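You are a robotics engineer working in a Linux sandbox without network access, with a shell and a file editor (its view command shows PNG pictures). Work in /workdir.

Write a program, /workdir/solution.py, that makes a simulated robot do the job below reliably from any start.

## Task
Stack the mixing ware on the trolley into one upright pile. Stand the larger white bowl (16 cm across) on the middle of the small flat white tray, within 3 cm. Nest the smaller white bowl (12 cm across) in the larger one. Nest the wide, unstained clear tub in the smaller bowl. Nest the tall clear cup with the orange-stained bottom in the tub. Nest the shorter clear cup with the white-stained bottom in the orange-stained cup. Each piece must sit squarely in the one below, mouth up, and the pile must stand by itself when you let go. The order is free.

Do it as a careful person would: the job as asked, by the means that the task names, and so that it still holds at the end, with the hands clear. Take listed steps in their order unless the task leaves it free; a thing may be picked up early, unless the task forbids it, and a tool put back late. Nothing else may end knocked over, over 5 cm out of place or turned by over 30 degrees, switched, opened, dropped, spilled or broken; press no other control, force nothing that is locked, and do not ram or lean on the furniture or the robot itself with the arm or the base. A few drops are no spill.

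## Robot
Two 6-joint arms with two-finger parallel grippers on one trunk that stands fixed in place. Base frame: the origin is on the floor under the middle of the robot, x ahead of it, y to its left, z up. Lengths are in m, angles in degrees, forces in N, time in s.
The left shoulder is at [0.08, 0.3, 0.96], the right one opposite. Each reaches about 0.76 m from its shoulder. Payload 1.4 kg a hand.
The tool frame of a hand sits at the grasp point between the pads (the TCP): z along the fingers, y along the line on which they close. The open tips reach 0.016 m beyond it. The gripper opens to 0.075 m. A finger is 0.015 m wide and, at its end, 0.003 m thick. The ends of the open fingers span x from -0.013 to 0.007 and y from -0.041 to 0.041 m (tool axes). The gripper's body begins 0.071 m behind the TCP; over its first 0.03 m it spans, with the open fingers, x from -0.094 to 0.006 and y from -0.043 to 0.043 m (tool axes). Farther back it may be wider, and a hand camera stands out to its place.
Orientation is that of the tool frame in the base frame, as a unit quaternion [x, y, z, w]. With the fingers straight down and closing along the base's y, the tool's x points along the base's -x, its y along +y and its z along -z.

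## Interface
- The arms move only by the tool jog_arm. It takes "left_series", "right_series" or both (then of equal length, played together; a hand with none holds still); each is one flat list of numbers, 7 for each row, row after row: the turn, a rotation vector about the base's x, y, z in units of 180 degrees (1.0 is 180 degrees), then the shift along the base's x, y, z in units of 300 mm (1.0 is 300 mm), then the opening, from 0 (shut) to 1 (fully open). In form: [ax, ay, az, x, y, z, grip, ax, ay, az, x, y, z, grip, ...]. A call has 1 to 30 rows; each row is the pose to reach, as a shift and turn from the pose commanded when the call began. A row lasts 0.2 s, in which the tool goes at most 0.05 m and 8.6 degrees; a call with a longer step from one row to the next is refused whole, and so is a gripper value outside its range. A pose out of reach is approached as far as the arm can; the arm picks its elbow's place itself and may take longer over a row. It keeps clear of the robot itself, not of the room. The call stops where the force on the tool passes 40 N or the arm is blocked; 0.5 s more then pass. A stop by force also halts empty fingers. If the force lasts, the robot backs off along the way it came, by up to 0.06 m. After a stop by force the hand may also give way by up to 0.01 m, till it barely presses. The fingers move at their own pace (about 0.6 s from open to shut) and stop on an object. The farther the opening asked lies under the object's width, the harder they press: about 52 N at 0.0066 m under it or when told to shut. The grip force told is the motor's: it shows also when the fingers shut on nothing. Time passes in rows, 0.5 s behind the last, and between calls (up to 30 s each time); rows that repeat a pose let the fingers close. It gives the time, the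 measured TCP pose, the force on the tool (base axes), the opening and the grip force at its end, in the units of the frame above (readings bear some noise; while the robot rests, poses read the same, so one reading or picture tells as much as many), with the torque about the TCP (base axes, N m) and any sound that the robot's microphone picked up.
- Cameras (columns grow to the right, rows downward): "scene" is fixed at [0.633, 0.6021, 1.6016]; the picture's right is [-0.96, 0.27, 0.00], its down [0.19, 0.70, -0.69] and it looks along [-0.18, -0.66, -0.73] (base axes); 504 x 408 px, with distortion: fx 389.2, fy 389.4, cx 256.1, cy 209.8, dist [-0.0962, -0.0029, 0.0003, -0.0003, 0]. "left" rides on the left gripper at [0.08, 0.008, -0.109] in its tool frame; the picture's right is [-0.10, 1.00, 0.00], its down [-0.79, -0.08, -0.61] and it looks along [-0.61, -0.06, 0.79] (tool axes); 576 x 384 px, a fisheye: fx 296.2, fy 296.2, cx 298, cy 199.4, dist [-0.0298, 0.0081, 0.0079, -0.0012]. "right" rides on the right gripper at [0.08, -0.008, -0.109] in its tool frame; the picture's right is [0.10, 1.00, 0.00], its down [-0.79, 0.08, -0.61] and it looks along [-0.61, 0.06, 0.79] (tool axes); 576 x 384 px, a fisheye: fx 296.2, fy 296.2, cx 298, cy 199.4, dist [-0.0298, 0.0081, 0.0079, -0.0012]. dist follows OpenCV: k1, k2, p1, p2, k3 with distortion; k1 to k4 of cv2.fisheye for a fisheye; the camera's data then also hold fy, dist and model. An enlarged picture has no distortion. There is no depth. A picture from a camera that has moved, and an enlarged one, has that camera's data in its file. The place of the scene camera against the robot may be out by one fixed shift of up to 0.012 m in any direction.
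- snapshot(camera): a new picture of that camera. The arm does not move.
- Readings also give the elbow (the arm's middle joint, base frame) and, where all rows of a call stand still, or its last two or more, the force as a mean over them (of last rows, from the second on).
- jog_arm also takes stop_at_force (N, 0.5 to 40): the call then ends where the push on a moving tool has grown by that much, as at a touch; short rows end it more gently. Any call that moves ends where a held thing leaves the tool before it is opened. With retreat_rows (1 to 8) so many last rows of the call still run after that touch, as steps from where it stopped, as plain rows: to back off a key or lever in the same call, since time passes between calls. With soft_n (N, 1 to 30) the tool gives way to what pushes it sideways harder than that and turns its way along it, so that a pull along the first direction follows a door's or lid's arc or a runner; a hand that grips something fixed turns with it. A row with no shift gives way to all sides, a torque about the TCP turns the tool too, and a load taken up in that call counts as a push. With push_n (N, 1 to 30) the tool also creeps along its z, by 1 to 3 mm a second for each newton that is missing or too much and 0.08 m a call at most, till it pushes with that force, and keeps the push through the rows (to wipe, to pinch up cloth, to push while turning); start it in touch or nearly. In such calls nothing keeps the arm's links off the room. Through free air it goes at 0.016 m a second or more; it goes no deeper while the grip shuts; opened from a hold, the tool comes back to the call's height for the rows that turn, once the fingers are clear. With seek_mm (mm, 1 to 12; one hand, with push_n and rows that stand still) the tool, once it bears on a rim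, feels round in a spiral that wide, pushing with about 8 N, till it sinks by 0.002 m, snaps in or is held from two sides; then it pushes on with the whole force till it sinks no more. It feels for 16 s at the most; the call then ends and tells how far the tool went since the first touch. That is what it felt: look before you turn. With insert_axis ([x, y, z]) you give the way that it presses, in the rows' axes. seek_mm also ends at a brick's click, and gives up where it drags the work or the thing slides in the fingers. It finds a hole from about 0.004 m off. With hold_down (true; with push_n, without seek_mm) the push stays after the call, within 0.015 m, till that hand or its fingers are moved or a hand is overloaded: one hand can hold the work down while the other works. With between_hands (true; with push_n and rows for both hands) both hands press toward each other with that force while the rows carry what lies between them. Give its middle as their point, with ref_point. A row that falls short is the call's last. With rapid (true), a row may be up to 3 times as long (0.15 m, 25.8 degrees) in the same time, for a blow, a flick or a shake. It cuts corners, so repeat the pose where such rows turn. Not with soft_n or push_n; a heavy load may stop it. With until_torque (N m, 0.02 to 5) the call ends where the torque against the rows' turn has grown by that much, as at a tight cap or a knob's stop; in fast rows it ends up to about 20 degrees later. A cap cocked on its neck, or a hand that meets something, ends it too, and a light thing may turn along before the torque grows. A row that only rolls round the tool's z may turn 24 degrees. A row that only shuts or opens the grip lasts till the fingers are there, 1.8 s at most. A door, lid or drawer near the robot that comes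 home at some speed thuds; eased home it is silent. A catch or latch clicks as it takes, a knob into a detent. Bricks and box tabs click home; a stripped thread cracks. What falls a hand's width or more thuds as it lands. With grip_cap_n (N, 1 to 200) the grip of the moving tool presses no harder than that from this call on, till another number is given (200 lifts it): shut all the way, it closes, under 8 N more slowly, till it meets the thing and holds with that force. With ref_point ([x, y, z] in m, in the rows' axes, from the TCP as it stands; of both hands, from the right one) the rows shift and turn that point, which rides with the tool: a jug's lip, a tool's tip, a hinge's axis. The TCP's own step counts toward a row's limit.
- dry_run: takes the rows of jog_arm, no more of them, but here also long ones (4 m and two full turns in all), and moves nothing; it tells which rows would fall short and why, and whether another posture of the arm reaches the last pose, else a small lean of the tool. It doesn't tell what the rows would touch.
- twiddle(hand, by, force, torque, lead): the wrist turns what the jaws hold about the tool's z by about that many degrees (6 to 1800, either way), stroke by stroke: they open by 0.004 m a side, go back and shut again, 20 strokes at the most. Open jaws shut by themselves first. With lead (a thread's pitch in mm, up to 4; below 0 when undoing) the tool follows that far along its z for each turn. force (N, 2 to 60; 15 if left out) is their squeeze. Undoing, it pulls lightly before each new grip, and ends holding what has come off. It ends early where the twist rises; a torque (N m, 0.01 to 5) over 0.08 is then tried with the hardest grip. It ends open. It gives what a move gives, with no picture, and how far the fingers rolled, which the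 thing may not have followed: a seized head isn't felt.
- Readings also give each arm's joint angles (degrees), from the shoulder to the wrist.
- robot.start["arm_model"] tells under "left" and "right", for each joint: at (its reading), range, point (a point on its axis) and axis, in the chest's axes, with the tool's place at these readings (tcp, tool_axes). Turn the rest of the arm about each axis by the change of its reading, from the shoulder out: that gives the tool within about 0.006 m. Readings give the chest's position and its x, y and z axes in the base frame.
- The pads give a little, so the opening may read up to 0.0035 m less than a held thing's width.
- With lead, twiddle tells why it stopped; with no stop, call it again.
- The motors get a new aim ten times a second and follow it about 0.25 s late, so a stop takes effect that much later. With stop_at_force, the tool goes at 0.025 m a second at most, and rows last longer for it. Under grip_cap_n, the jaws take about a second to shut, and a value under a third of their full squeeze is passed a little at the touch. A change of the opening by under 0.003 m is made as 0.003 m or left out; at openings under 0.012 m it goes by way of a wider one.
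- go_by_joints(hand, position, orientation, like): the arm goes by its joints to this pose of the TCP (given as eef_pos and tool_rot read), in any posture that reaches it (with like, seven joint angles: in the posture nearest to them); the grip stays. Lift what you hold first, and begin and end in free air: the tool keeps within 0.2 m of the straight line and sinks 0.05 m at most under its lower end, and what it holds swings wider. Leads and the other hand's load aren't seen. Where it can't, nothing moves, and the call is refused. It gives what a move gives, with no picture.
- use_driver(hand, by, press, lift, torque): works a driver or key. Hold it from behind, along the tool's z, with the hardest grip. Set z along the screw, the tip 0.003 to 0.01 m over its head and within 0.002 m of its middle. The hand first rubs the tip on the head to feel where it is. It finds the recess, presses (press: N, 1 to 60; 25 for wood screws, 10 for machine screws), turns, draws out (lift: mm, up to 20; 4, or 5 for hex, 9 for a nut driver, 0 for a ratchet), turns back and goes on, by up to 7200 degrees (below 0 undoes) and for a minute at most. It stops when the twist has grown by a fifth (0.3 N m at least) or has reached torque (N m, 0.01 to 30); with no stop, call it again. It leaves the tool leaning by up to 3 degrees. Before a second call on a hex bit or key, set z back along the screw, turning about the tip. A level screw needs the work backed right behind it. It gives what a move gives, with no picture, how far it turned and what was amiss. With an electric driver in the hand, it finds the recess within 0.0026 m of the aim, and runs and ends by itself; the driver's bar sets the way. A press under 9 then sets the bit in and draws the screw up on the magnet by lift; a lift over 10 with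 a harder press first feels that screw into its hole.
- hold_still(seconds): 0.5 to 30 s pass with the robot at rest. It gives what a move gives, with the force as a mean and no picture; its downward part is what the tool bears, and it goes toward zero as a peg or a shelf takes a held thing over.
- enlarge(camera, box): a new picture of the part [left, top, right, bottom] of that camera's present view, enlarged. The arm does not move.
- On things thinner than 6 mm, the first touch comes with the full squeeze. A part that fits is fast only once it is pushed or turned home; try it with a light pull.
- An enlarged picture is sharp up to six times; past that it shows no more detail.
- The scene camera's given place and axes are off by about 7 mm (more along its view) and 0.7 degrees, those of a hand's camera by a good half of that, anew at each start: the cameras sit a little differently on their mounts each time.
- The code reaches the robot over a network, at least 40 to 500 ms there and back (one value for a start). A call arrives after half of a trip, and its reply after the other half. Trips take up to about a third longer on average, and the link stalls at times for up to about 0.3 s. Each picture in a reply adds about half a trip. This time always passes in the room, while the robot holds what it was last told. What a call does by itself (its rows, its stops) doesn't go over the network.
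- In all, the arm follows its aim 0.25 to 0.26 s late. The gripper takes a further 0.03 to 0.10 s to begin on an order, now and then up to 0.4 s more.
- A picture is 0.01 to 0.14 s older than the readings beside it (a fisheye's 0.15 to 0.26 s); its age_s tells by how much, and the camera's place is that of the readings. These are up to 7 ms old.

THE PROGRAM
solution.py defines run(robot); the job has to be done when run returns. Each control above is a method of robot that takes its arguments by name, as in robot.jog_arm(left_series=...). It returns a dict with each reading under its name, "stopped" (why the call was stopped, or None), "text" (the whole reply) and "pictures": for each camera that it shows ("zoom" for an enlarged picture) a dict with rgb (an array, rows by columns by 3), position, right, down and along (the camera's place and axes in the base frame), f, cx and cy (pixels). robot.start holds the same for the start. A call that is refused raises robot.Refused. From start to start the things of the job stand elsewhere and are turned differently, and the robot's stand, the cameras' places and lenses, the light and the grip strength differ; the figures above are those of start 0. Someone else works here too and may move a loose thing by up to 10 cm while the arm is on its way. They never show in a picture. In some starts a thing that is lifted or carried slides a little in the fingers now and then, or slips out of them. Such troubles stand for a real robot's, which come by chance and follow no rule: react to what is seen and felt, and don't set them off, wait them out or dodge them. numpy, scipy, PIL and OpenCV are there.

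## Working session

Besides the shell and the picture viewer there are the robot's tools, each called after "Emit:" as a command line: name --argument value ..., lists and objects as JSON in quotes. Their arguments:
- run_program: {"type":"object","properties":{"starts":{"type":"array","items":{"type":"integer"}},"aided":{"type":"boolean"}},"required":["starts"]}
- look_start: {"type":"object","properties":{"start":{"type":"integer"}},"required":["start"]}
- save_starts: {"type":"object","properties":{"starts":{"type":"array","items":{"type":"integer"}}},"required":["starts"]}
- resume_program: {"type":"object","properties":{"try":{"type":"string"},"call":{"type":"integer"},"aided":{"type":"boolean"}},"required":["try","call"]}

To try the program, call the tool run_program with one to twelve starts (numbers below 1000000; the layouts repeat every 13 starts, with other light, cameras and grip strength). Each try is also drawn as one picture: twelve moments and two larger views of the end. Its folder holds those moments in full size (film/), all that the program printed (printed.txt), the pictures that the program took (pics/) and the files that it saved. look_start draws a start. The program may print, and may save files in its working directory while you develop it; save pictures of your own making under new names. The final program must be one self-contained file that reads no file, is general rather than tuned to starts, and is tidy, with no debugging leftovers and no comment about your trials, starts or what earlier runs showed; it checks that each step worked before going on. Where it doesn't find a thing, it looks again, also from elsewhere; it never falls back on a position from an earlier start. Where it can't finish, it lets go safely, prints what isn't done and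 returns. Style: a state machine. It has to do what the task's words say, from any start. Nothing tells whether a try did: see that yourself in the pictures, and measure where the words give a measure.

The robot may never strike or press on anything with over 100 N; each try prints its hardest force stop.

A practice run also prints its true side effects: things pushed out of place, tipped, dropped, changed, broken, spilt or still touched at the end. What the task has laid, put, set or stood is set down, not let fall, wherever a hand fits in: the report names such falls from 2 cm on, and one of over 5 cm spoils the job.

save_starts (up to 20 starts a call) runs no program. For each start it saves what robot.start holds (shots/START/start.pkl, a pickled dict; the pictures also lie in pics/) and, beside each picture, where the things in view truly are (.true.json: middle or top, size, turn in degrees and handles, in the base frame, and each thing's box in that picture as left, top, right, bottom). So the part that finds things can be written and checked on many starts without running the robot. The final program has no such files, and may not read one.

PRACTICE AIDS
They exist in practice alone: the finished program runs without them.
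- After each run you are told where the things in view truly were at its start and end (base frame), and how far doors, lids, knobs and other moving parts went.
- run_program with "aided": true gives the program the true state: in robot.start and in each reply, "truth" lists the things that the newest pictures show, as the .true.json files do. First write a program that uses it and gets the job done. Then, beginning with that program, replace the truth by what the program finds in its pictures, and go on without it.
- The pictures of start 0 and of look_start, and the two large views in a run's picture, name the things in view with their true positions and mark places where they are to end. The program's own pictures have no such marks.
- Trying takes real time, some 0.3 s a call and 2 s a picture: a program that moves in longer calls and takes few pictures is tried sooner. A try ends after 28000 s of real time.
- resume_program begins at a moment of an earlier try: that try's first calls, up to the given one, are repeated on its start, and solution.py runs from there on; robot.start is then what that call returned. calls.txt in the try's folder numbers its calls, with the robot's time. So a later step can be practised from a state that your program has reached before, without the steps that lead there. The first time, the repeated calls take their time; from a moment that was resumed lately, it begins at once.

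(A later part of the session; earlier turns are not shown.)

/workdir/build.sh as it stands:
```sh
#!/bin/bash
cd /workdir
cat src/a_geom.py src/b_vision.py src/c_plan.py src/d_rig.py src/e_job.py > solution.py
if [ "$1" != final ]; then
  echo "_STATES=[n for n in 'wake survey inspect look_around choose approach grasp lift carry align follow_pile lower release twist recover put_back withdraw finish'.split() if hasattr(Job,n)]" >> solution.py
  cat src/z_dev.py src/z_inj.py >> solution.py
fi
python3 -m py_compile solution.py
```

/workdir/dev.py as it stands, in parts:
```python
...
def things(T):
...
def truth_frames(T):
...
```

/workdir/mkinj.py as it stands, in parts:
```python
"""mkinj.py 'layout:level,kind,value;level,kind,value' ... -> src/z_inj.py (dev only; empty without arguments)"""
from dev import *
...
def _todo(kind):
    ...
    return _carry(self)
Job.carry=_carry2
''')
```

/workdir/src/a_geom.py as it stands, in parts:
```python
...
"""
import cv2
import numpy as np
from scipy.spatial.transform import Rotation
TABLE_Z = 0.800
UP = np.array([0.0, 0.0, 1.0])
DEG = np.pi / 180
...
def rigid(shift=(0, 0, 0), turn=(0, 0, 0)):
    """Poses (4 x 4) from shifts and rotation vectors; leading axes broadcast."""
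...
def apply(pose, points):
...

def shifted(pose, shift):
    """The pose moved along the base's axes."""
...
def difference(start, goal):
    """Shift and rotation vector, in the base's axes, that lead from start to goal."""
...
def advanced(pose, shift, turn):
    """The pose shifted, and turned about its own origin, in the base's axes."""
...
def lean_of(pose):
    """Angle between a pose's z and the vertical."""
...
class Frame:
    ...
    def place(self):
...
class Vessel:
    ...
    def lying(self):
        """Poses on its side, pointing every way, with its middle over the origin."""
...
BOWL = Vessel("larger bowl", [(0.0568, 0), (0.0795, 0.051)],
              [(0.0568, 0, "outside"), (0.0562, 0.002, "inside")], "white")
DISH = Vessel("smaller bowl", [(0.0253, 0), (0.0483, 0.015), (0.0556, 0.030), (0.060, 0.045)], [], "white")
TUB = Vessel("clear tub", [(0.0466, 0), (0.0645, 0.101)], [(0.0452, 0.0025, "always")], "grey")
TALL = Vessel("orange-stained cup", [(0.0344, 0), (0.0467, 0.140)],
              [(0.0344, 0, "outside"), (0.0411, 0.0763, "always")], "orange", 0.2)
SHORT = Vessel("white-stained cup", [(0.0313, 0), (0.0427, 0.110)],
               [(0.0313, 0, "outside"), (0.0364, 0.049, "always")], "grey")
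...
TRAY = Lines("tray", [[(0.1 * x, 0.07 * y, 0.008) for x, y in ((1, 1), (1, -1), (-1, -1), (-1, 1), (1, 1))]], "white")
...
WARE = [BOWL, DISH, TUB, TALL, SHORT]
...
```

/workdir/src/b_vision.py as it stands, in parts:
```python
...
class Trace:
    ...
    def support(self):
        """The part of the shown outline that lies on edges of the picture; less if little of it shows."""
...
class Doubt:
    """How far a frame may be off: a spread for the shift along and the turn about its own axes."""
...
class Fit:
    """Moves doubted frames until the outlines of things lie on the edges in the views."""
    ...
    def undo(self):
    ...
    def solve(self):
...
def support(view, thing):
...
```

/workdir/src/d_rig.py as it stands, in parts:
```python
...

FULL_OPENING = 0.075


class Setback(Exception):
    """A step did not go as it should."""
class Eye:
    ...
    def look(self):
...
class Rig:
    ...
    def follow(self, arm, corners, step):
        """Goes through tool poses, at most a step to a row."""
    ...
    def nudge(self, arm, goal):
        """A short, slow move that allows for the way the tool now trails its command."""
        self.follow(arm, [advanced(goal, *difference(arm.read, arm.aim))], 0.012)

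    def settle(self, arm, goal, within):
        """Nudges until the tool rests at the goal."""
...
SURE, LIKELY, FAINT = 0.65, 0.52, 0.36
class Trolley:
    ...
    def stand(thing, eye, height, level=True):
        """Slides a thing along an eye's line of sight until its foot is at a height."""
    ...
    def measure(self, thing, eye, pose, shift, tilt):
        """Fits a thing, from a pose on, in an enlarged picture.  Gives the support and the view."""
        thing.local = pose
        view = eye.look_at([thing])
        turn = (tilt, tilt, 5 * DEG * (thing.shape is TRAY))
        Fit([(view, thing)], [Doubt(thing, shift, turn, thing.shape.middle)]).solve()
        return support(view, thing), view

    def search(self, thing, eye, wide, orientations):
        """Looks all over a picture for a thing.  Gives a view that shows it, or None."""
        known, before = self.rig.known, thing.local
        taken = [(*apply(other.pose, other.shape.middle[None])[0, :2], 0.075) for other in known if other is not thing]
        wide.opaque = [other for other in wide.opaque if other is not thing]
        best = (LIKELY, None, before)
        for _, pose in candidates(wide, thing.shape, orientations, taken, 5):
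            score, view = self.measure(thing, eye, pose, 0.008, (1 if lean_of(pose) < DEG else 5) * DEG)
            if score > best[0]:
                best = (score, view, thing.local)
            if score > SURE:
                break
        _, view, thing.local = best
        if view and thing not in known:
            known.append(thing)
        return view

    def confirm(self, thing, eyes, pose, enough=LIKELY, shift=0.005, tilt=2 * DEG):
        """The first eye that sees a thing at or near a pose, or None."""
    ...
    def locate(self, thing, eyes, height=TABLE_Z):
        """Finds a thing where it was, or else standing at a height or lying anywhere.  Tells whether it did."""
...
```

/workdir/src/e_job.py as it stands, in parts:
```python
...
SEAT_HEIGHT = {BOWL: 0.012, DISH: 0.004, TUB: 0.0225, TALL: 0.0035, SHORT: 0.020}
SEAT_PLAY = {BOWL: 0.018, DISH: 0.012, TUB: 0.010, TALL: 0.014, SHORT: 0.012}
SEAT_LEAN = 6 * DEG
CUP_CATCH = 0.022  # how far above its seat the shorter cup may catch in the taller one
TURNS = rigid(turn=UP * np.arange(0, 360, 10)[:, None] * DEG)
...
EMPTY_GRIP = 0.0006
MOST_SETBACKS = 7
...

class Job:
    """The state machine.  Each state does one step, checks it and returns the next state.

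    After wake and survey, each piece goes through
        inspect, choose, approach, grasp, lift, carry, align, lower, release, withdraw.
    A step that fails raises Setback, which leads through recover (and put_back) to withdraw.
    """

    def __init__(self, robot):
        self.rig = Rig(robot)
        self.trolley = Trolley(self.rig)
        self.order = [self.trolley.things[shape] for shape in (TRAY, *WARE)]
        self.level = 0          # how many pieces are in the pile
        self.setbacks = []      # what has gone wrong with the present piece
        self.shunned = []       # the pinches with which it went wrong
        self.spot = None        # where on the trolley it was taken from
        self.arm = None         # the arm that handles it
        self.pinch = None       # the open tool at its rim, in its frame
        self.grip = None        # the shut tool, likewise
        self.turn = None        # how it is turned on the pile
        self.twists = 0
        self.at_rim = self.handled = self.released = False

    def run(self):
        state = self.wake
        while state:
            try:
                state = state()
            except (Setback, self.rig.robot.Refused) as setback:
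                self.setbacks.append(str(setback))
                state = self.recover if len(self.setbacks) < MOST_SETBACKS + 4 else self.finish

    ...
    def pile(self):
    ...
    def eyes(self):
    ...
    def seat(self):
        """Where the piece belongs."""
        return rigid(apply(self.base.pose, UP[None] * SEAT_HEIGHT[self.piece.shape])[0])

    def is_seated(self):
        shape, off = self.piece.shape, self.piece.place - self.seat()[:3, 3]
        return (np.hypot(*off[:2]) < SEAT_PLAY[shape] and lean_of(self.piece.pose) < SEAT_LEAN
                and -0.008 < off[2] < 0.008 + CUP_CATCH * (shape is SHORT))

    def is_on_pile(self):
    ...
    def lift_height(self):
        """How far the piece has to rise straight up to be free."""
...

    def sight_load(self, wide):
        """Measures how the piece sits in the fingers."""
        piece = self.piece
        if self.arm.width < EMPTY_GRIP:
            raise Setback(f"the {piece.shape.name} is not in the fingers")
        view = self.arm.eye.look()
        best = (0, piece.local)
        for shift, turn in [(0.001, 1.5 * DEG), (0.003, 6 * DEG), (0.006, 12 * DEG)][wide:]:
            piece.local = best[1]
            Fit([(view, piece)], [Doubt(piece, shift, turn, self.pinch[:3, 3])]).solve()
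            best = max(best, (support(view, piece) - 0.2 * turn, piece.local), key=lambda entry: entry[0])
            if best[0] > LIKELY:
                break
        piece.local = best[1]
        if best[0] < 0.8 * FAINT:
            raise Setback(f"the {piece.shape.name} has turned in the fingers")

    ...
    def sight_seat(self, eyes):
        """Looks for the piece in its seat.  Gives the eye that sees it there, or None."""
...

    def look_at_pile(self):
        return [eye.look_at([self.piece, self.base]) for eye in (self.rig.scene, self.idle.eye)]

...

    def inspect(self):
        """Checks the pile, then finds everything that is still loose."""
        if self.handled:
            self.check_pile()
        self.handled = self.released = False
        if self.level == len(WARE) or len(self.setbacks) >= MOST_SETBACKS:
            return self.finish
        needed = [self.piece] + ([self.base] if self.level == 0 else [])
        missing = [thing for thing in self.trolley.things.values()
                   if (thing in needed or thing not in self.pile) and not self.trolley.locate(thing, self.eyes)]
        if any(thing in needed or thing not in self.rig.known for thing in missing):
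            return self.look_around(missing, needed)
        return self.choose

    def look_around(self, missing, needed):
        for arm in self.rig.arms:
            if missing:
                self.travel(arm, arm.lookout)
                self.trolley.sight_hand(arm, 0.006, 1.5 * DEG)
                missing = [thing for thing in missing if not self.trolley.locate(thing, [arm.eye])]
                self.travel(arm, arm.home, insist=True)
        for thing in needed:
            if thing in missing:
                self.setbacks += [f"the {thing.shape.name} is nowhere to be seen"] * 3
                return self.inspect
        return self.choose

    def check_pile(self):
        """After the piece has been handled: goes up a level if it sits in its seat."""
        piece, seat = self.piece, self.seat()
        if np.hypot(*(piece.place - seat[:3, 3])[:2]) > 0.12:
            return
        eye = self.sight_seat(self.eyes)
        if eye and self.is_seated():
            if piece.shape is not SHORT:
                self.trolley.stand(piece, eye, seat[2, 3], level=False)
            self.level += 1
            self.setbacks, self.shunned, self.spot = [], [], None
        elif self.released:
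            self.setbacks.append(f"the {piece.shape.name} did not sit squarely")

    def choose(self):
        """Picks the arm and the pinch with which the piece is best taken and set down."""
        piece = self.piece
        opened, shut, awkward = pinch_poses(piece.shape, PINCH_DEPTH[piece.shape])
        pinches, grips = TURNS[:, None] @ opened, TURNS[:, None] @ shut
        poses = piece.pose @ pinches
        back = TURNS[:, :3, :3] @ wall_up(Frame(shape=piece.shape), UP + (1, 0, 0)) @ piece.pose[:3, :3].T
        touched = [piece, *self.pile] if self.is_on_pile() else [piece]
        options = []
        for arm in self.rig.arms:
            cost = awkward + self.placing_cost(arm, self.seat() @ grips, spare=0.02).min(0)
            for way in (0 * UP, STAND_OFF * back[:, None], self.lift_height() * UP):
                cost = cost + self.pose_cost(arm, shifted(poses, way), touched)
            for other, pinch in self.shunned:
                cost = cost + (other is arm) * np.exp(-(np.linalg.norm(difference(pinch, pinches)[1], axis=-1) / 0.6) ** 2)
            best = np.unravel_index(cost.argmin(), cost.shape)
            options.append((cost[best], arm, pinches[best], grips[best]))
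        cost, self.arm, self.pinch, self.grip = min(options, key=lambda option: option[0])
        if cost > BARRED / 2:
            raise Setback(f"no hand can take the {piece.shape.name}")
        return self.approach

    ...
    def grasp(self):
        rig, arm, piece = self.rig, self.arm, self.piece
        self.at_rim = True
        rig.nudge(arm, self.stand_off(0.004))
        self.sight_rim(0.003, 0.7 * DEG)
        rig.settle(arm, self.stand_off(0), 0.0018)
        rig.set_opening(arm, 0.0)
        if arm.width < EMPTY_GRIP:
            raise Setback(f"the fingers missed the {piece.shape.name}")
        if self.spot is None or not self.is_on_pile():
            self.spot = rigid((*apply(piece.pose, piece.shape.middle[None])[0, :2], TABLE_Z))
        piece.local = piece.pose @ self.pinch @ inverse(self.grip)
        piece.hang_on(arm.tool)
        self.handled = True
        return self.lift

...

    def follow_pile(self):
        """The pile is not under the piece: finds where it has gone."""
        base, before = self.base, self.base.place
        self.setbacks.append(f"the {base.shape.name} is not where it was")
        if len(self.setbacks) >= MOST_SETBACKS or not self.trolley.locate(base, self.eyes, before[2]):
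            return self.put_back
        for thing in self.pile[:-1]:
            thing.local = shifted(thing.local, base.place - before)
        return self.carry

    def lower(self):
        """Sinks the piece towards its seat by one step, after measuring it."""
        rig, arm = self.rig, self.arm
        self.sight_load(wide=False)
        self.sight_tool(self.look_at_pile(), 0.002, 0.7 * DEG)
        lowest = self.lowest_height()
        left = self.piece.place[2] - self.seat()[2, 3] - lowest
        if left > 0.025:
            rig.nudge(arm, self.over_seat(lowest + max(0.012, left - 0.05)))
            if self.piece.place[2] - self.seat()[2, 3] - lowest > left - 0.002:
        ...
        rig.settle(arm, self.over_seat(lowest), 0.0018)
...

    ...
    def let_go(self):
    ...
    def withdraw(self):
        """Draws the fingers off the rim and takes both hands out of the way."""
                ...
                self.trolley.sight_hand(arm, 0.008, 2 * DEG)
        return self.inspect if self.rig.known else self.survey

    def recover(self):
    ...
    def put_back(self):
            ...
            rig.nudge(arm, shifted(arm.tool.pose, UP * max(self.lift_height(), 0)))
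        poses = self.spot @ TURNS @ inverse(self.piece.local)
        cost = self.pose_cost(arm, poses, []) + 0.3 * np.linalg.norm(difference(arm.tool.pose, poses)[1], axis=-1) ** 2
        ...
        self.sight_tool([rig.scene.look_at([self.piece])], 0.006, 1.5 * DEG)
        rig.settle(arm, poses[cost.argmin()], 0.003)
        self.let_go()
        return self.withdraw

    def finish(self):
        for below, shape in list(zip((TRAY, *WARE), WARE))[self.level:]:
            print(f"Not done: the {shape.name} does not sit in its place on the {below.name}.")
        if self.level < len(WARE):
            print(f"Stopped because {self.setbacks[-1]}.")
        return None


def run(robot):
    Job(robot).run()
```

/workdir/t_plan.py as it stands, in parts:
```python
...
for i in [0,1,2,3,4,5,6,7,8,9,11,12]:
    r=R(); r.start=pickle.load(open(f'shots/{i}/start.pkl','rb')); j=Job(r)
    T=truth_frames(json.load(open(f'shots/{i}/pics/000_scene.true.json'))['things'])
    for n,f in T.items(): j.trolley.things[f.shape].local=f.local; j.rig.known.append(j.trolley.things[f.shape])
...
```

```bash
cd /workdir; python3 - <<'E'
def sub(f,a,b,n=1):
    s=open(f).read(); assert s.count(a)>=1,(f,a); open(f,'w').write(s.replace(a,b,n))
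D='src/d_rig.py'; J='src/e_job.py'
sub('src/a_geom.py','import cv2\n','from contextlib import suppress\n\nimport cv2\n')
sub(D,'''        self.follow(arm, [advanced(goal, *difference(arm.read, arm.aim))], 0.012)
''','''        shift, turn = difference(arm.read, arm.aim)
        part = MOST_LAG / max(np.linalg.norm(shift), MOST_LAG)
        self.follow(arm, [advanced(goal, part * shift, part * turn)], 0.012)
''')
sub(D,'''FULL_OPENING = 0.075
''','''FULL_OPENING = 0.075
MOST_LAG = 0.02  # a tool that trails its command by more than this is touching something
''')
sub(D,'''        turn = (tilt, tilt, 5 * DEG * (thing.shape is TRAY))
        Fit([(view, thing)], [Doubt(thing, shift, turn, thing.shape.middle)]).solve()
        return support(view, thing), view
''','''        turn = (tilt, tilt, 5 * DEG * (thing.shape is TRAY))
        Fit([(view, thing)], [Doubt(thing, shift, turn, thing.shape.middle)]).solve()
        score = support(view, thing)
        if score < SURE + 0.1 and thing.shape in WARE:
            askew = Fit([(view, thing)], [Doubt(thing, 0.009, (7 * DEG, 7 * DEG, 0), thing.shape.middle)]).solve()
            if support(view, thing) < max(SURE, score + 0.06):
                askew.undo()
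        return support(view, thing), view
''')
sub(D,'''        taken = [(*apply(other.pose, other.shape.middle[None])[0, :2], 0.075) for other in known if other is not thing]
''','''        apart = [other for other in known if other.shape is not TRAY and np.hypot(*(other.place - thing.place)[:2]) > 0.04]
        taken = [(*apply(other.pose, other.shape.middle[None])[0, :2], 0.075) for other in apart]
''')
sub(J,'''    def sight_load(self, wide):
        """Measures how the piece sits in the fingers."""
        piece = self.piece
        if self.arm.width < EMPTY_GRIP:
            raise Setback(f"the {piece.shape.name} is not in the fingers")
        view = self.arm.eye.look()
''','''    def check_grip(self):
        if self.arm.width < EMPTY_GRIP:
            raise Setback(f"the {self.piece.shape.name} is not in the fingers")

    def sight_load(self, wide):
        """Measures how the piece sits in the fingers."""
        piece = self.piece
        self.check_grip()
        view = self.arm.eye.look()
''')
sub(J,'''        if arm.width < EMPTY_GRIP:
            raise Setback(f"the fingers missed the {piece.shape.name}")
''','''        self.check_grip()
''')
sub(J,'''        if arm.width < EMPTY_GRIP:
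            raise Setback(f"the {self.piece.shape.name} is not in the fingers")
        return self.release
''','''        self.check_grip()
        return self.release
''')
sub(J,'''        rig, arm = self.rig, self.arm
        if self.is_on_pile():
            rig.nudge(arm, shifted(arm.tool.pose, UP * max(self.lift_height(), 0)))
''','''        rig, arm = self.rig, self.arm
        with suppress(Setback):
            self.sight_load(wide=True)
        if self.is_on_pile():
            rig.nudge(arm, shifted(arm.tool.pose, UP * max(self.lift_height(), 0)))
''')
sub(J,'''        rig.settle(arm, poses[cost.argmin()], 0.003)
        self.let_go()
''','''        with suppress(Setback):
            rig.settle(arm, poses[cost.argmin()], 0.003)
        self.let_go()
''')
sub(J,'''    def finish(self):
        for below, shape in list(zip((TRAY, *WARE), WARE))[self.level:]:
            print(f"Not done: the {shape.name} does not sit in its place on the {below.name}.")
        if self.level < len(WARE):
            print(f"Stopped because {self.setbacks[-1]}.")
        return None
''','''    def finish(self):
        """Measures the finished pile against the tray."""
        tray, bowl = self.order[:2]
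        for thing in (tray, bowl):
            height = thing.place[2]
            eye = self.trolley.confirm(thing, self.eyes, thing.pose, FAINT)
            if not eye:
                print(f"Not confirmed: the {thing.shape.name} is not to be seen under the pile.")
                return None
            self.trolley.stand(thing, eye, height)
        off = np.hypot(*(bowl.place - tray.place)[:2])
        print(f"{'Done' if off < 0.03 else 'Not done'}: the pile stands {100 * off:.1f} cm from the middle of the tray.")
        return None

    def give_up(self):
        if self.at_rim:
            with suppress(Setback, self.rig.robot.Refused):
                self.let_go()
                self.withdraw()
        print(f"Stopped: {self.setbacks[-1]}.")
        for below, shape in list(zip((TRAY, *WARE), WARE))[self.level:]:
            print(f"Not done: the {shape.name} does not sit in its place on the {below.name}.")
        return None
''')
sub(J,"MOST_SETBACKS + 4 else self.finish","MOST_SETBACKS + 4 else self.give_up")
sub(J,'''        if self.level == len(WARE) or len(self.setbacks) >= MOST_SETBACKS:
            return self.finish
''','''        if self.level == len(WARE):
            return self.finish
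        if len(self.setbacks) >= MOST_SETBACKS:
            return self.give_up
''')
sub('mkinj.py','''Job.carry=_carry2
''','''Job.carry=_carry2
_pp=pinch_poses
def pinch_poses(shape,depth):
    o,s,a=_pp(shape,depth); f=_todo('tilt')
    if f is not None:
        lean=np.degrees(np.linalg.norm(difference(o,s)[1],axis=-1)); a=a+20*(np.abs(lean-f)>1)
    return o,s,a
''')
sub('build.sh','withdraw finish','withdraw finish give_up')
E
python3 mkinj.py '3:0,carry,0.6;1,carry,0.55;2,carry,0.6' '5:0,tilt,24;1,tilt,24;2,tilt,24;3,tilt,24;4,tilt,24' '6:0,carry,0.8;3,carry,0.5;4,carry,0.5' '7:1,lower,0.3;2,lower,0.2;3,lower,0.3;4,lower,0.3' && ./build.sh
```

```text
(no output)
```

Emit:
run_program --starts '[29,31,32,33]' --aided true

```text
start 29: the program ran to its end; ended at 393 s after 326 calls; force stops 0; side effects: none; picture: runs/011_start29/film.png
truly, at the start (base frame, m): mixing bowl middle [0.71, 0.0, 0.826], turned 90.0 degrees; mixing tray middle [0.416, -0.005, 0.806], turned 164.0 degrees; weighing dish middle [0.428, 0.178, 0.823], turned 100.0 degrees; clear tub middle [0.52, -0.18, 0.85], turned 90.0 degrees; mixing cup middle [0.66, -0.16, 0.87], turned 90.0 degrees; mixing cup middle [0.702, 0.236, 0.855], turned -94.0 degrees; flat brush middle [0.417, -0.376, 0.805], turned 94.0 degrees; flat brush middle [0.461, 0.336, 0.912], turned -96.0 degrees; paint tube middle [0.548, -0.284, 0.812], turned 173.0 degrees; flat brush middle [0.472, 0.338, 0.896], turned -95.0 degrees; paint tube middle [0.55, -0.364, 0.812], turned -171.0 degrees; round brush middle [0.482, 0.331, 0.906], turned -94.0 degrees; brush tin middle [0.484, 0.353, 0.862], turned 90.0 degrees; flat brush middle [0.493, 0.336, 0.898], turned -93.0 degrees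; flat brush middle [0.504, 0.335, 0.905], turned -92.0 degrees; paint tube middle [0.582, -0.442, 0.812], turned -173.0 degrees
truly, at the end (base frame, m): mixing bowl middle [0.407, -0.038, 0.838], turned 95.0 degrees; mixing tray middle [0.416, -0.005, 0.806], turned 164.0 degrees; weighing dish middle [0.411, -0.041, 0.839], turned 70.0 degrees; clear tub middle [0.41, -0.041, 0.889], turned 147.0 degrees; mixing cup middle [0.411, -0.039, 0.912], turned 49.0 degrees; mixing cup middle [0.411, -0.039, 0.917], turned -131.0 degrees; flat brush middle [0.461, 0.336, 0.912], turned -96.0 degrees; flat brush middle [0.472, 0.338, 0.896], turned -95.0 degrees; round brush middle [0.482, 0.331, 0.906], turned -94.0 degrees; flat brush middle [0.493, 0.336, 0.898], turned -93.0 degrees; flat brush middle [0.504, 0.335, 0.905], turned -92.0 degrees; brush tin middle [0.484, 0.353, 0.862], turned 90.0 degrees; flat brush middle [0.417, -0.376, 0.805], turned 94.0 degrees; paint tube middle [0.548, -0.284, 0.812], turned 173.0 degrees; paint tube middle [0.55, -0.364, 0.812], turned -171.0 degrees
SB carry 0 injected slip
SB approach 1 the smaller bowl is not where it was
SB carry 1 injected slip
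follow_pile 1
SB carry 2 injected slip
Not done: the pile stands 3.1 cm from the middle of the tray.

start 31: the program ran to its end; ended at 207 s after 200 calls; force stops 0; side effects: none; picture: runs/011_start31/film.png
truly, at the start (base frame, m): mixing bowl middle [0.628, 0.028, 0.826], turned -94.0 degrees; mixing tray middle [0.345, -0.015, 0.806], turned -173.0 degrees; weighing dish middle [0.382, 0.156, 0.823], turned 83.0 degrees; clear tub middle [0.42, -0.18, 0.85], turned 90.0 degrees; mixing cup middle [0.582, -0.136, 0.87], turned -99.0 degrees; mixing cup middle [0.687, 0.174, 0.855], turned 7.0 degrees; paint tube middle [0.448, -0.284, 0.812], turned 173.0 degrees; flat brush middle [0.404, 0.335, 0.905], turned -92.0 degrees; flat brush middle [0.393, 0.336, 0.898], turned -93.0 degrees; paint tube middle [0.45, -0.364, 0.812], turned -171.0 degrees; round brush middle [0.382, 0.331, 0.906], turned -94.0 degrees; brush tin middle [0.384, 0.353, 0.862], turned 90.0 degrees; flat brush middle [0.372, 0.338, 0.896], turned -95.0 degrees; flat brush middle [0.317, -0.376, 0.805], turned 94.0 degrees; flat brush middle [0.361, 0.336, 0.912], turned -96.0 degrees; paint tube middle [0.482, -0.442, 0.812], turned -173.0 degrees
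truly, at the end (base frame, m): mixing bowl middle [0.346, -0.015, 0.838], turned -102.0 degrees; mixing tray middle [0.345, -0.015, 0.806], turned -173.0 degrees; weighing dish middle [0.348, -0.016, 0.839], turned 81.0 degrees; clear tub middle [0.348, -0.016, 0.889], turned 91.0 degrees; mixing cup middle [0.349, -0.018, 0.912], turned -70.0 degrees; mixing cup middle [0.349, -0.018, 0.917], turned -34.0 degrees; flat brush middle [0.361, 0.336, 0.912], turned -96.0 degrees; round brush middle [0.382, 0.331, 0.906], turned -94.0 degrees; flat brush middle [0.372, 0.338, 0.896], turned -95.0 degrees; flat brush middle [0.404, 0.335, 0.905], turned -92.0 degrees; flat brush middle [0.393, 0.336, 0.898], turned -93.0 degrees; brush tin middle [0.384, 0.353, 0.862], turned 90.0 degrees; flat brush middle [0.317, -0.376, 0.805], turned 94.0 degrees; paint tube middle [0.448, -0.284, 0.812], turned 173.0 degrees; paint tube middle [0.45, -0.364, 0.812], turned -171.0 degrees; paint tube middle [0.482, -0.442, 0.812], turned -173.0 degrees
Done: the pile stands 0.2 cm from the middle of the tray.

start 32: the program ran to its end; ended at 313 s after 224 calls; force stops 0; side effects: taboret cup tipped; picture: runs/011_start32/film.png
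truly, at the start (base frame, m): mixing bowl middle [0.721, 0.092, 0.826], turned 124.0 degrees; mixing tray middle [0.463, 0.095, 0.806], turned -2.0 degrees; weighing dish middle [0.47, 0.25, 0.823], turned 90.0 degrees; clear tub middle [0.47, -0.13, 0.85], turned 90.0 degrees; mixing cup middle [0.61, -0.11, 0.87], turned 90.0 degrees; mixing cup middle [0.726, 0.266, 0.855], turned -168.0 degrees; flat brush middle [0.367, -0.326, 0.805], turned 94.0 degrees; paint tube middle [0.5, -0.314, 0.812], turned -171.0 degrees; flat brush middle [0.411, 0.386, 0.912], turned -96.0 degrees; paint tube middle [0.498, -0.234, 0.812], turned 173.0 degrees; flat brush middle [0.422, 0.388, 0.896], turned -95.0 degrees; round brush middle [0.432, 0.381, 0.906], turned -94.0 degrees; flat brush middle [0.443, 0.386, 0.898], turned -93.0 degrees; brush tin middle [0.434, 0.403, 0.862], turned 90.0 degrees; flat brush middle [0.454, 0.385, 0.905], turned -92.0 degrees; paint tube middle [0.532, -0.392, 0.812], turned -173.0 degrees
truly, at the end (base frame, m): mixing bowl middle [0.462, 0.095, 0.838], turned 126.0 degrees; mixing tray middle [0.463, 0.095, 0.806], turned -2.0 degrees; weighing dish middle [0.463, 0.094, 0.839], turned 94.0 degrees; clear tub middle [0.463, 0.094, 0.889], turned 90.0 degrees; mixing cup middle [0.658, -0.048, 0.841], turned -68.0 degrees; mixing cup middle [0.726, 0.266, 0.855], turned -168.0 degrees; flat brush middle [0.411, 0.386, 0.912], turned -96.0 degrees; round brush middle [0.432, 0.381, 0.906], turned -94.0 degrees; flat brush middle [0.422, 0.388, 0.896], turned -95.0 degrees; flat brush middle [0.443, 0.386, 0.898], turned -93.0 degrees; flat brush middle [0.454, 0.385, 0.905], turned -92.0 degrees; flat brush middle [0.367, -0.326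, 0.805], turned 94.0 degrees; brush tin middle [0.434, 0.403, 0.862], turned 90.0 degrees; paint tube middle [0.5, -0.314, 0.812], turned -171.0 degrees; paint tube middle [0.498, -0.234, 0.812], turned 173.0 degrees; paint tube middle [0.532, -0.392, 0.812], turned -173.0 degrees
SB carry 0 injected slip
SB approach 2 the clear tub is not where it was
SB carry 3 injected slip
SB choose 3 no hand can take the orange-stained cup
SB choose 3 no hand can take the orange-stained cup
SB choose 3 no hand can take the orange-stained cup
SB choose 3 no hand can take the orange-stained cup
SB choose 3 no hand can take the orange-stained cup
SB choose 3 no hand can take the orange-stained cup
Stopped: no hand can take the orange-stained cup.
Not done: the orange-stained cup does not sit in its place on the clear tub.
Not done: the white-stained cup does not sit in its place on the orange-stained cup.

start 33: the program ran to its end; ended at 233 s after 235 calls; force stops 0; side effects: none; picture: runs/011_start33/film.png
truly, at the start (base frame, m): mixing bowl middle [0.734, 0.033, 0.826], turned -85.0 degrees; mixing tray middle [0.494, 0.016, 0.806], turned -163.0 degrees; weighing dish middle [0.52, 0.2, 0.823], turned 90.0 degrees; clear tub middle [0.52, -0.18, 0.85], turned 90.0 degrees; mixing cup middle [0.66, -0.16, 0.87], turned 90.0 degrees; mixing cup middle [0.705, 0.218, 0.855], turned -113.0 degrees; flat brush middle [0.417, -0.376, 0.805], turned 94.0 degrees; flat brush middle [0.461, 0.336, 0.912], turned -96.0 degrees; paint tube middle [0.548, -0.284, 0.812], turned 173.0 degrees; flat brush middle [0.472, 0.338, 0.896], turned -95.0 degrees; paint tube middle [0.55, -0.364, 0.812], turned -171.0 degrees; round brush middle [0.482,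 0.331, 0.906], turned -94.0 degrees; brush tin middle [0.484, 0.353, 0.862], turned 90.0 degrees; flat brush middle [0.493, 0.336, 0.898], turned -93.0 degrees; flat brush middle [0.504, 0.335, 0.905], turned -92.0 degrees; paint tube middle [0.582, -0.442, 0.812], turned -173.0 degrees
truly, at the end (base frame, m): mixing bowl middle [0.495, 0.014, 0.838], turned -84.0 degrees; mixing tray middle [0.494, 0.016, 0.806], turned -163.0 degrees; weighing dish middle [0.499, 0.017, 0.839], turned 103.0 degrees; clear tub middle [0.498, 0.018, 0.888], turned 147.0 degrees; mixing cup middle [0.495, 0.028, 0.912], turned 117.0 degrees; mixing cup middle [0.493, 0.029, 0.938], turned -118.0 degrees; flat brush middle [0.461, 0.336, 0.912], turned -96.0 degrees; flat brush middle [0.472, 0.338, 0.896], turned -95.0 degrees; round brush middle [0.482, 0.331, 0.906], turned -94.0 degrees; flat brush middle [0.493, 0.336, 0.898], turned -93.0 degrees; flat brush middle [0.504, 0.335, 0.905], turned -92.0 degrees; brush tin middle [0.484, 0.353, 0.862], turned 90.0 degrees; flat brush middle [0.417, -0.376, 0.805], turned 94.0 degrees; paint tube middle [0.548, -0.284, 0.812], turned 173.0 degrees; paint tube middle [0.55, -0.364, 0.812], turned -171.0 degrees
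SB lower 1 injected slip
SB lower 2 injected slip
follow_pile 2
SB lower 3 injected slip
SB lower 4 injected slip
Done: the pile stands 0.3 cm from the middle of the tray.
```

```bash
cd /workdir; python3 - <<'E'
def sub(f,a,b,n=1):
    s=open(f).read(); assert s.count(a)>=1,(f,a); open(f,'w').write(s.replace(a,b,n))
D='src/d_rig.py'; J='src/e_job.py'
sub(J,"SEAT_PLAY = {BOWL: 0.018, DISH: 0.012, TUB: 0.010, TALL: 0.014, SHORT: 0.012}","SEAT_PLAY = {BOWL: 0.015, DISH: 0.010, TUB: 0.010, TALL: 0.010, SHORT: 0.012}")
sub(J,'''class Job:
''','''def seat_of(piece, base):
    """Where a piece belongs on the thing below."""
    return rigid(apply(base.pose, UP[None] * SEAT_HEIGHT[piece.shape])[0])


def sits_squarely(piece, base):
    off = piece.place - seat_of(piece, base)[:3, 3]
    return (np.hypot(*off[:2]) < SEAT_PLAY[piece.shape] and lean_of(piece.pose) < SEAT_LEAN
            and -0.008 < off[2] < 0.008 + CUP_CATCH * (piece.shape is SHORT))


class Job:
''')
sub(J,'''        """Where the piece belongs."""
        return rigid(apply(self.base.pose, UP[None] * SEAT_HEIGHT[self.piece.shape])[0])

    def is_seated(self):
        shape, off = self.piece.shape, self.piece.place - self.seat()[:3, 3]
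        return (np.hypot(*off[:2]) < SEAT_PLAY[shape] and lean_of(self.piece.pose) < SEAT_LEAN
                and -0.008 < off[2] < 0.008 + CUP_CATCH * (shape is SHORT))
''','''        return seat_of(self.piece, self.base)
''')
sub(J,"        self.spot = None        # where on the trolley it was taken from\n","        self.spots = {}         # where on the trolley each piece was taken from\n")
sub(J,'''        if self.spot is None or not self.is_on_pile():
            self.spot = rigid(''','''        if piece not in self.spots or not self.is_on_pile():
            self.spots[piece] = rigid(''')
sub(J,"poses = self.spot @ TURNS","poses = self.spots[self.piece] @ TURNS")
s=open(J).read()
a=s.index('    def inspect(self):'); b=s.index('    def look_around(')
s=s[:a]+'''    def verify(self):
        """Goes up a level if the piece that was let go sits in its seat.  One that fell there is set down anew."""
        piece, seat = self.piece, self.seat()
        eye = self.is_on_pile() and self.sight_seat(self.eyes)
        if eye and sits_squarely(piece, self.base) and (self.released or piece.shape is SHORT):
            if piece.shape is not SHORT:
                self.trolley.stand(piece, eye, seat[2, 3], level=False)
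            self.level += 1
            self.setbacks, self.shunned = [], []
        elif self.released:
            self.setbacks.append(f"the {piece.shape.name} did not sit squarely")
        self.handled = self.released = False
        return self.finish if self.level == len(WARE) else self.inspect

    def inspect(self):
        """Makes sure of the pile, and finds everything that is still loose."""
        if len(self.setbacks) >= MOST_SETBACKS:
            return self.give_up
        if self.level and self.setbacks and self.track_pile() and not self.is_pile_sound():
            self.level -= 1
            return self.inspect
        needed = [self.piece] + ([self.base] if self.level == 0 else [])
        missing = [thing for thing in self.trolley.things.values()
                   if (thing in needed or thing not in self.pile) and not self.trolley.locate(thing, self.eyes)]
        if any(thing in needed or thing not in self.rig.known for thing in missing):
            return self.look_around(missing, needed)
        return self.choose

'''+s[b:]
a=s.index('    def check_pile(self):'); b=s.index('    def choose(')
s=s[:a]+s[b:]
a=s.index('    def follow_pile(self):'); b=s.index('    def lower(')
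s=s[:a]+'''    def follow_pile(self):
        """The pile is not under the piece: finds where it has gone."""
        self.setbacks.append(f"the {self.base.shape.name} is not where it was")
        if len(self.setbacks) < MOST_SETBACKS and self.track_pile() and self.is_pile_sound():
            return self.carry
        return self.put_back

'''+s[b:]
s=s.replace('''    def look_at_pile(self):
''','''    def track_pile(self):
        """Finds the top of the pile, and which of the things under it have moved along.  Tells whether it did."""
        base, before = self.base, self.base.place
        heights = [before[2], TABLE_Z] if self.level else [TABLE_Z]
        if not any(self.trolley.locate(base, self.eyes, height) for height in heights):
            return False
        shift = (base.place - before) * (1, 1, 0)
        for thing in self.pile[:-1]:
            if np.linalg.norm(shift) < 0.006 or not self.trolley.confirm(thing, self.eyes[:1], thing.pose):
                thing.local = shifted(thing.local, shift)
        return True

    def is_pile_sound(self):
        return self.level == 0 or sits_squarely(self.base, self.pile[-2])

    def look_at_pile(self):
''')
s=s.replace("        return self.inspect if self.rig.known else self.survey\n","""        if not self.rig.known:
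            return self.survey
        return self.verify if self.handled else self.inspect
""")
s=s.replace("inspect, choose, approach, grasp, lift, carry, align, lower, release, withdraw.","inspect, choose, approach, grasp, lift, carry, align, lower, release, withdraw, verify.")
open(J,'w').write(s)
sub('build.sh','withdraw finish','withdraw verify finish')
E
cat sq.sh; grep "^      tall" runs/011_start32/dev.txt | tail -1
cat > t_lie.py <<'E'
"""can a lying cup be taken? map over direction of its mouth, at some places"""
from dev import *
class R: pass
def put(a,P): a.read=a.aim=P.copy(); a.tool.local=P.copy()
i=6
r=R(); r.start=pickle.load(open(f'shots/{i}/start.pkl','rb')); j=Job(r)
T=truth_frames(json.load(open(f'shots/{i}/pics/000_scene.true.json'))['things'])
for n,f in T.items(): j.trolley.things[f.shape].local=f.local; j.rig.known.append(j.trolley.things[f.shape])
for lv,places in ((2,[(.42,-.15),(.55,-.08)]),(3,[(.658,-.048),(.55,-.15),(.42,-.15),(.72,-.2)]),(4,[(.62,.2),(.72,.2),(.45,.27)])):
    for j.level in range(lv): j.piece.local=j.seat()
    j.level=lv; keep=j.piece.local
    for a in j.rig.arms: put(a,a.home)
    for p in places:
        out=''
        for o in j.piece.shape.lying()[::2]:
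            j.piece.local=shifted(o,(*p,.8))
            try: j.choose(); out+=j.arm.name[0]
            except Setback: out+='.'
        print(j.piece.shape.name[:9],p,out,'(mouth 0..360 in steps of 24)')
    j.piece.local=keep
E
python3 t_lie.py
```

```text
#!/bin/bash
# state sequence of runs, nominal cycles folded
for d in runs/$1; do echo -n "${d#runs/}: "; grep '^==\|^!!' $d/dev.txt | awk '{if($1=="!!") printf "!! "; else printf "%s%s ",$2,$4}' | sed -E 's/(lower[0-9] )+/lower /g; s/inspect([0-9]) choose[0-9] approach[0-9] grasp[0-9] lift[0-9] carry[0-9] align[0-9] lower release[0-9] withdraw[0-9]/./g; s/wake0 survey0//' | cut -c1-420; echo; done | grep .
      tall [666.8 -59.3 836.2] lean 83.4 (true [658. -48. 841.] tilt 84 err [  8.8 -11.3  -4.8])
clear tub (0.42, -0.15) rlllllllllrrrrr (mouth 0..360 in steps of 24)
clear tub (0.55, -0.08) ..lllllllrrrrr. (mouth 0..360 in steps of 24)
orange-st (0.658, -0.048) ...llllrllrrr.. (mouth 0..360 in steps of 24)
orange-st (0.55, -0.15) ..lllrllllrrrr. (mouth 0..360 in steps of 24)
orange-st (0.42, -0.15) .ll.llllllrrrrr (mouth 0..360 in steps of 24)
orange-st (0.72, -0.2) ....rrrrrrrrr.. (mouth 0..360 in steps of 24)
white-sta (0.62, 0.2) ....lllll..l... (mouth 0..360 in steps of 24)
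white-sta (0.72, 0.2) .....llllll.... (mouth 0..360 in steps of 24)
white-sta (0.45, 0.27) ......rrrll..l. (mouth 0..360 in steps of 24)
```

```bash
cd /workdir; sed -i 's/release\[0-9\] withdraw\[0-9\]/release[0-9] withdraw[0-9] verify[0-9]/' sq.sh; python3 mkinj.py '3:0,carry,0.85;1,carry,0.55' '7:1,lower,0.3;2,lower,0.2;3,lower,0.3' && ./build.sh
```

```text
(no output)
```

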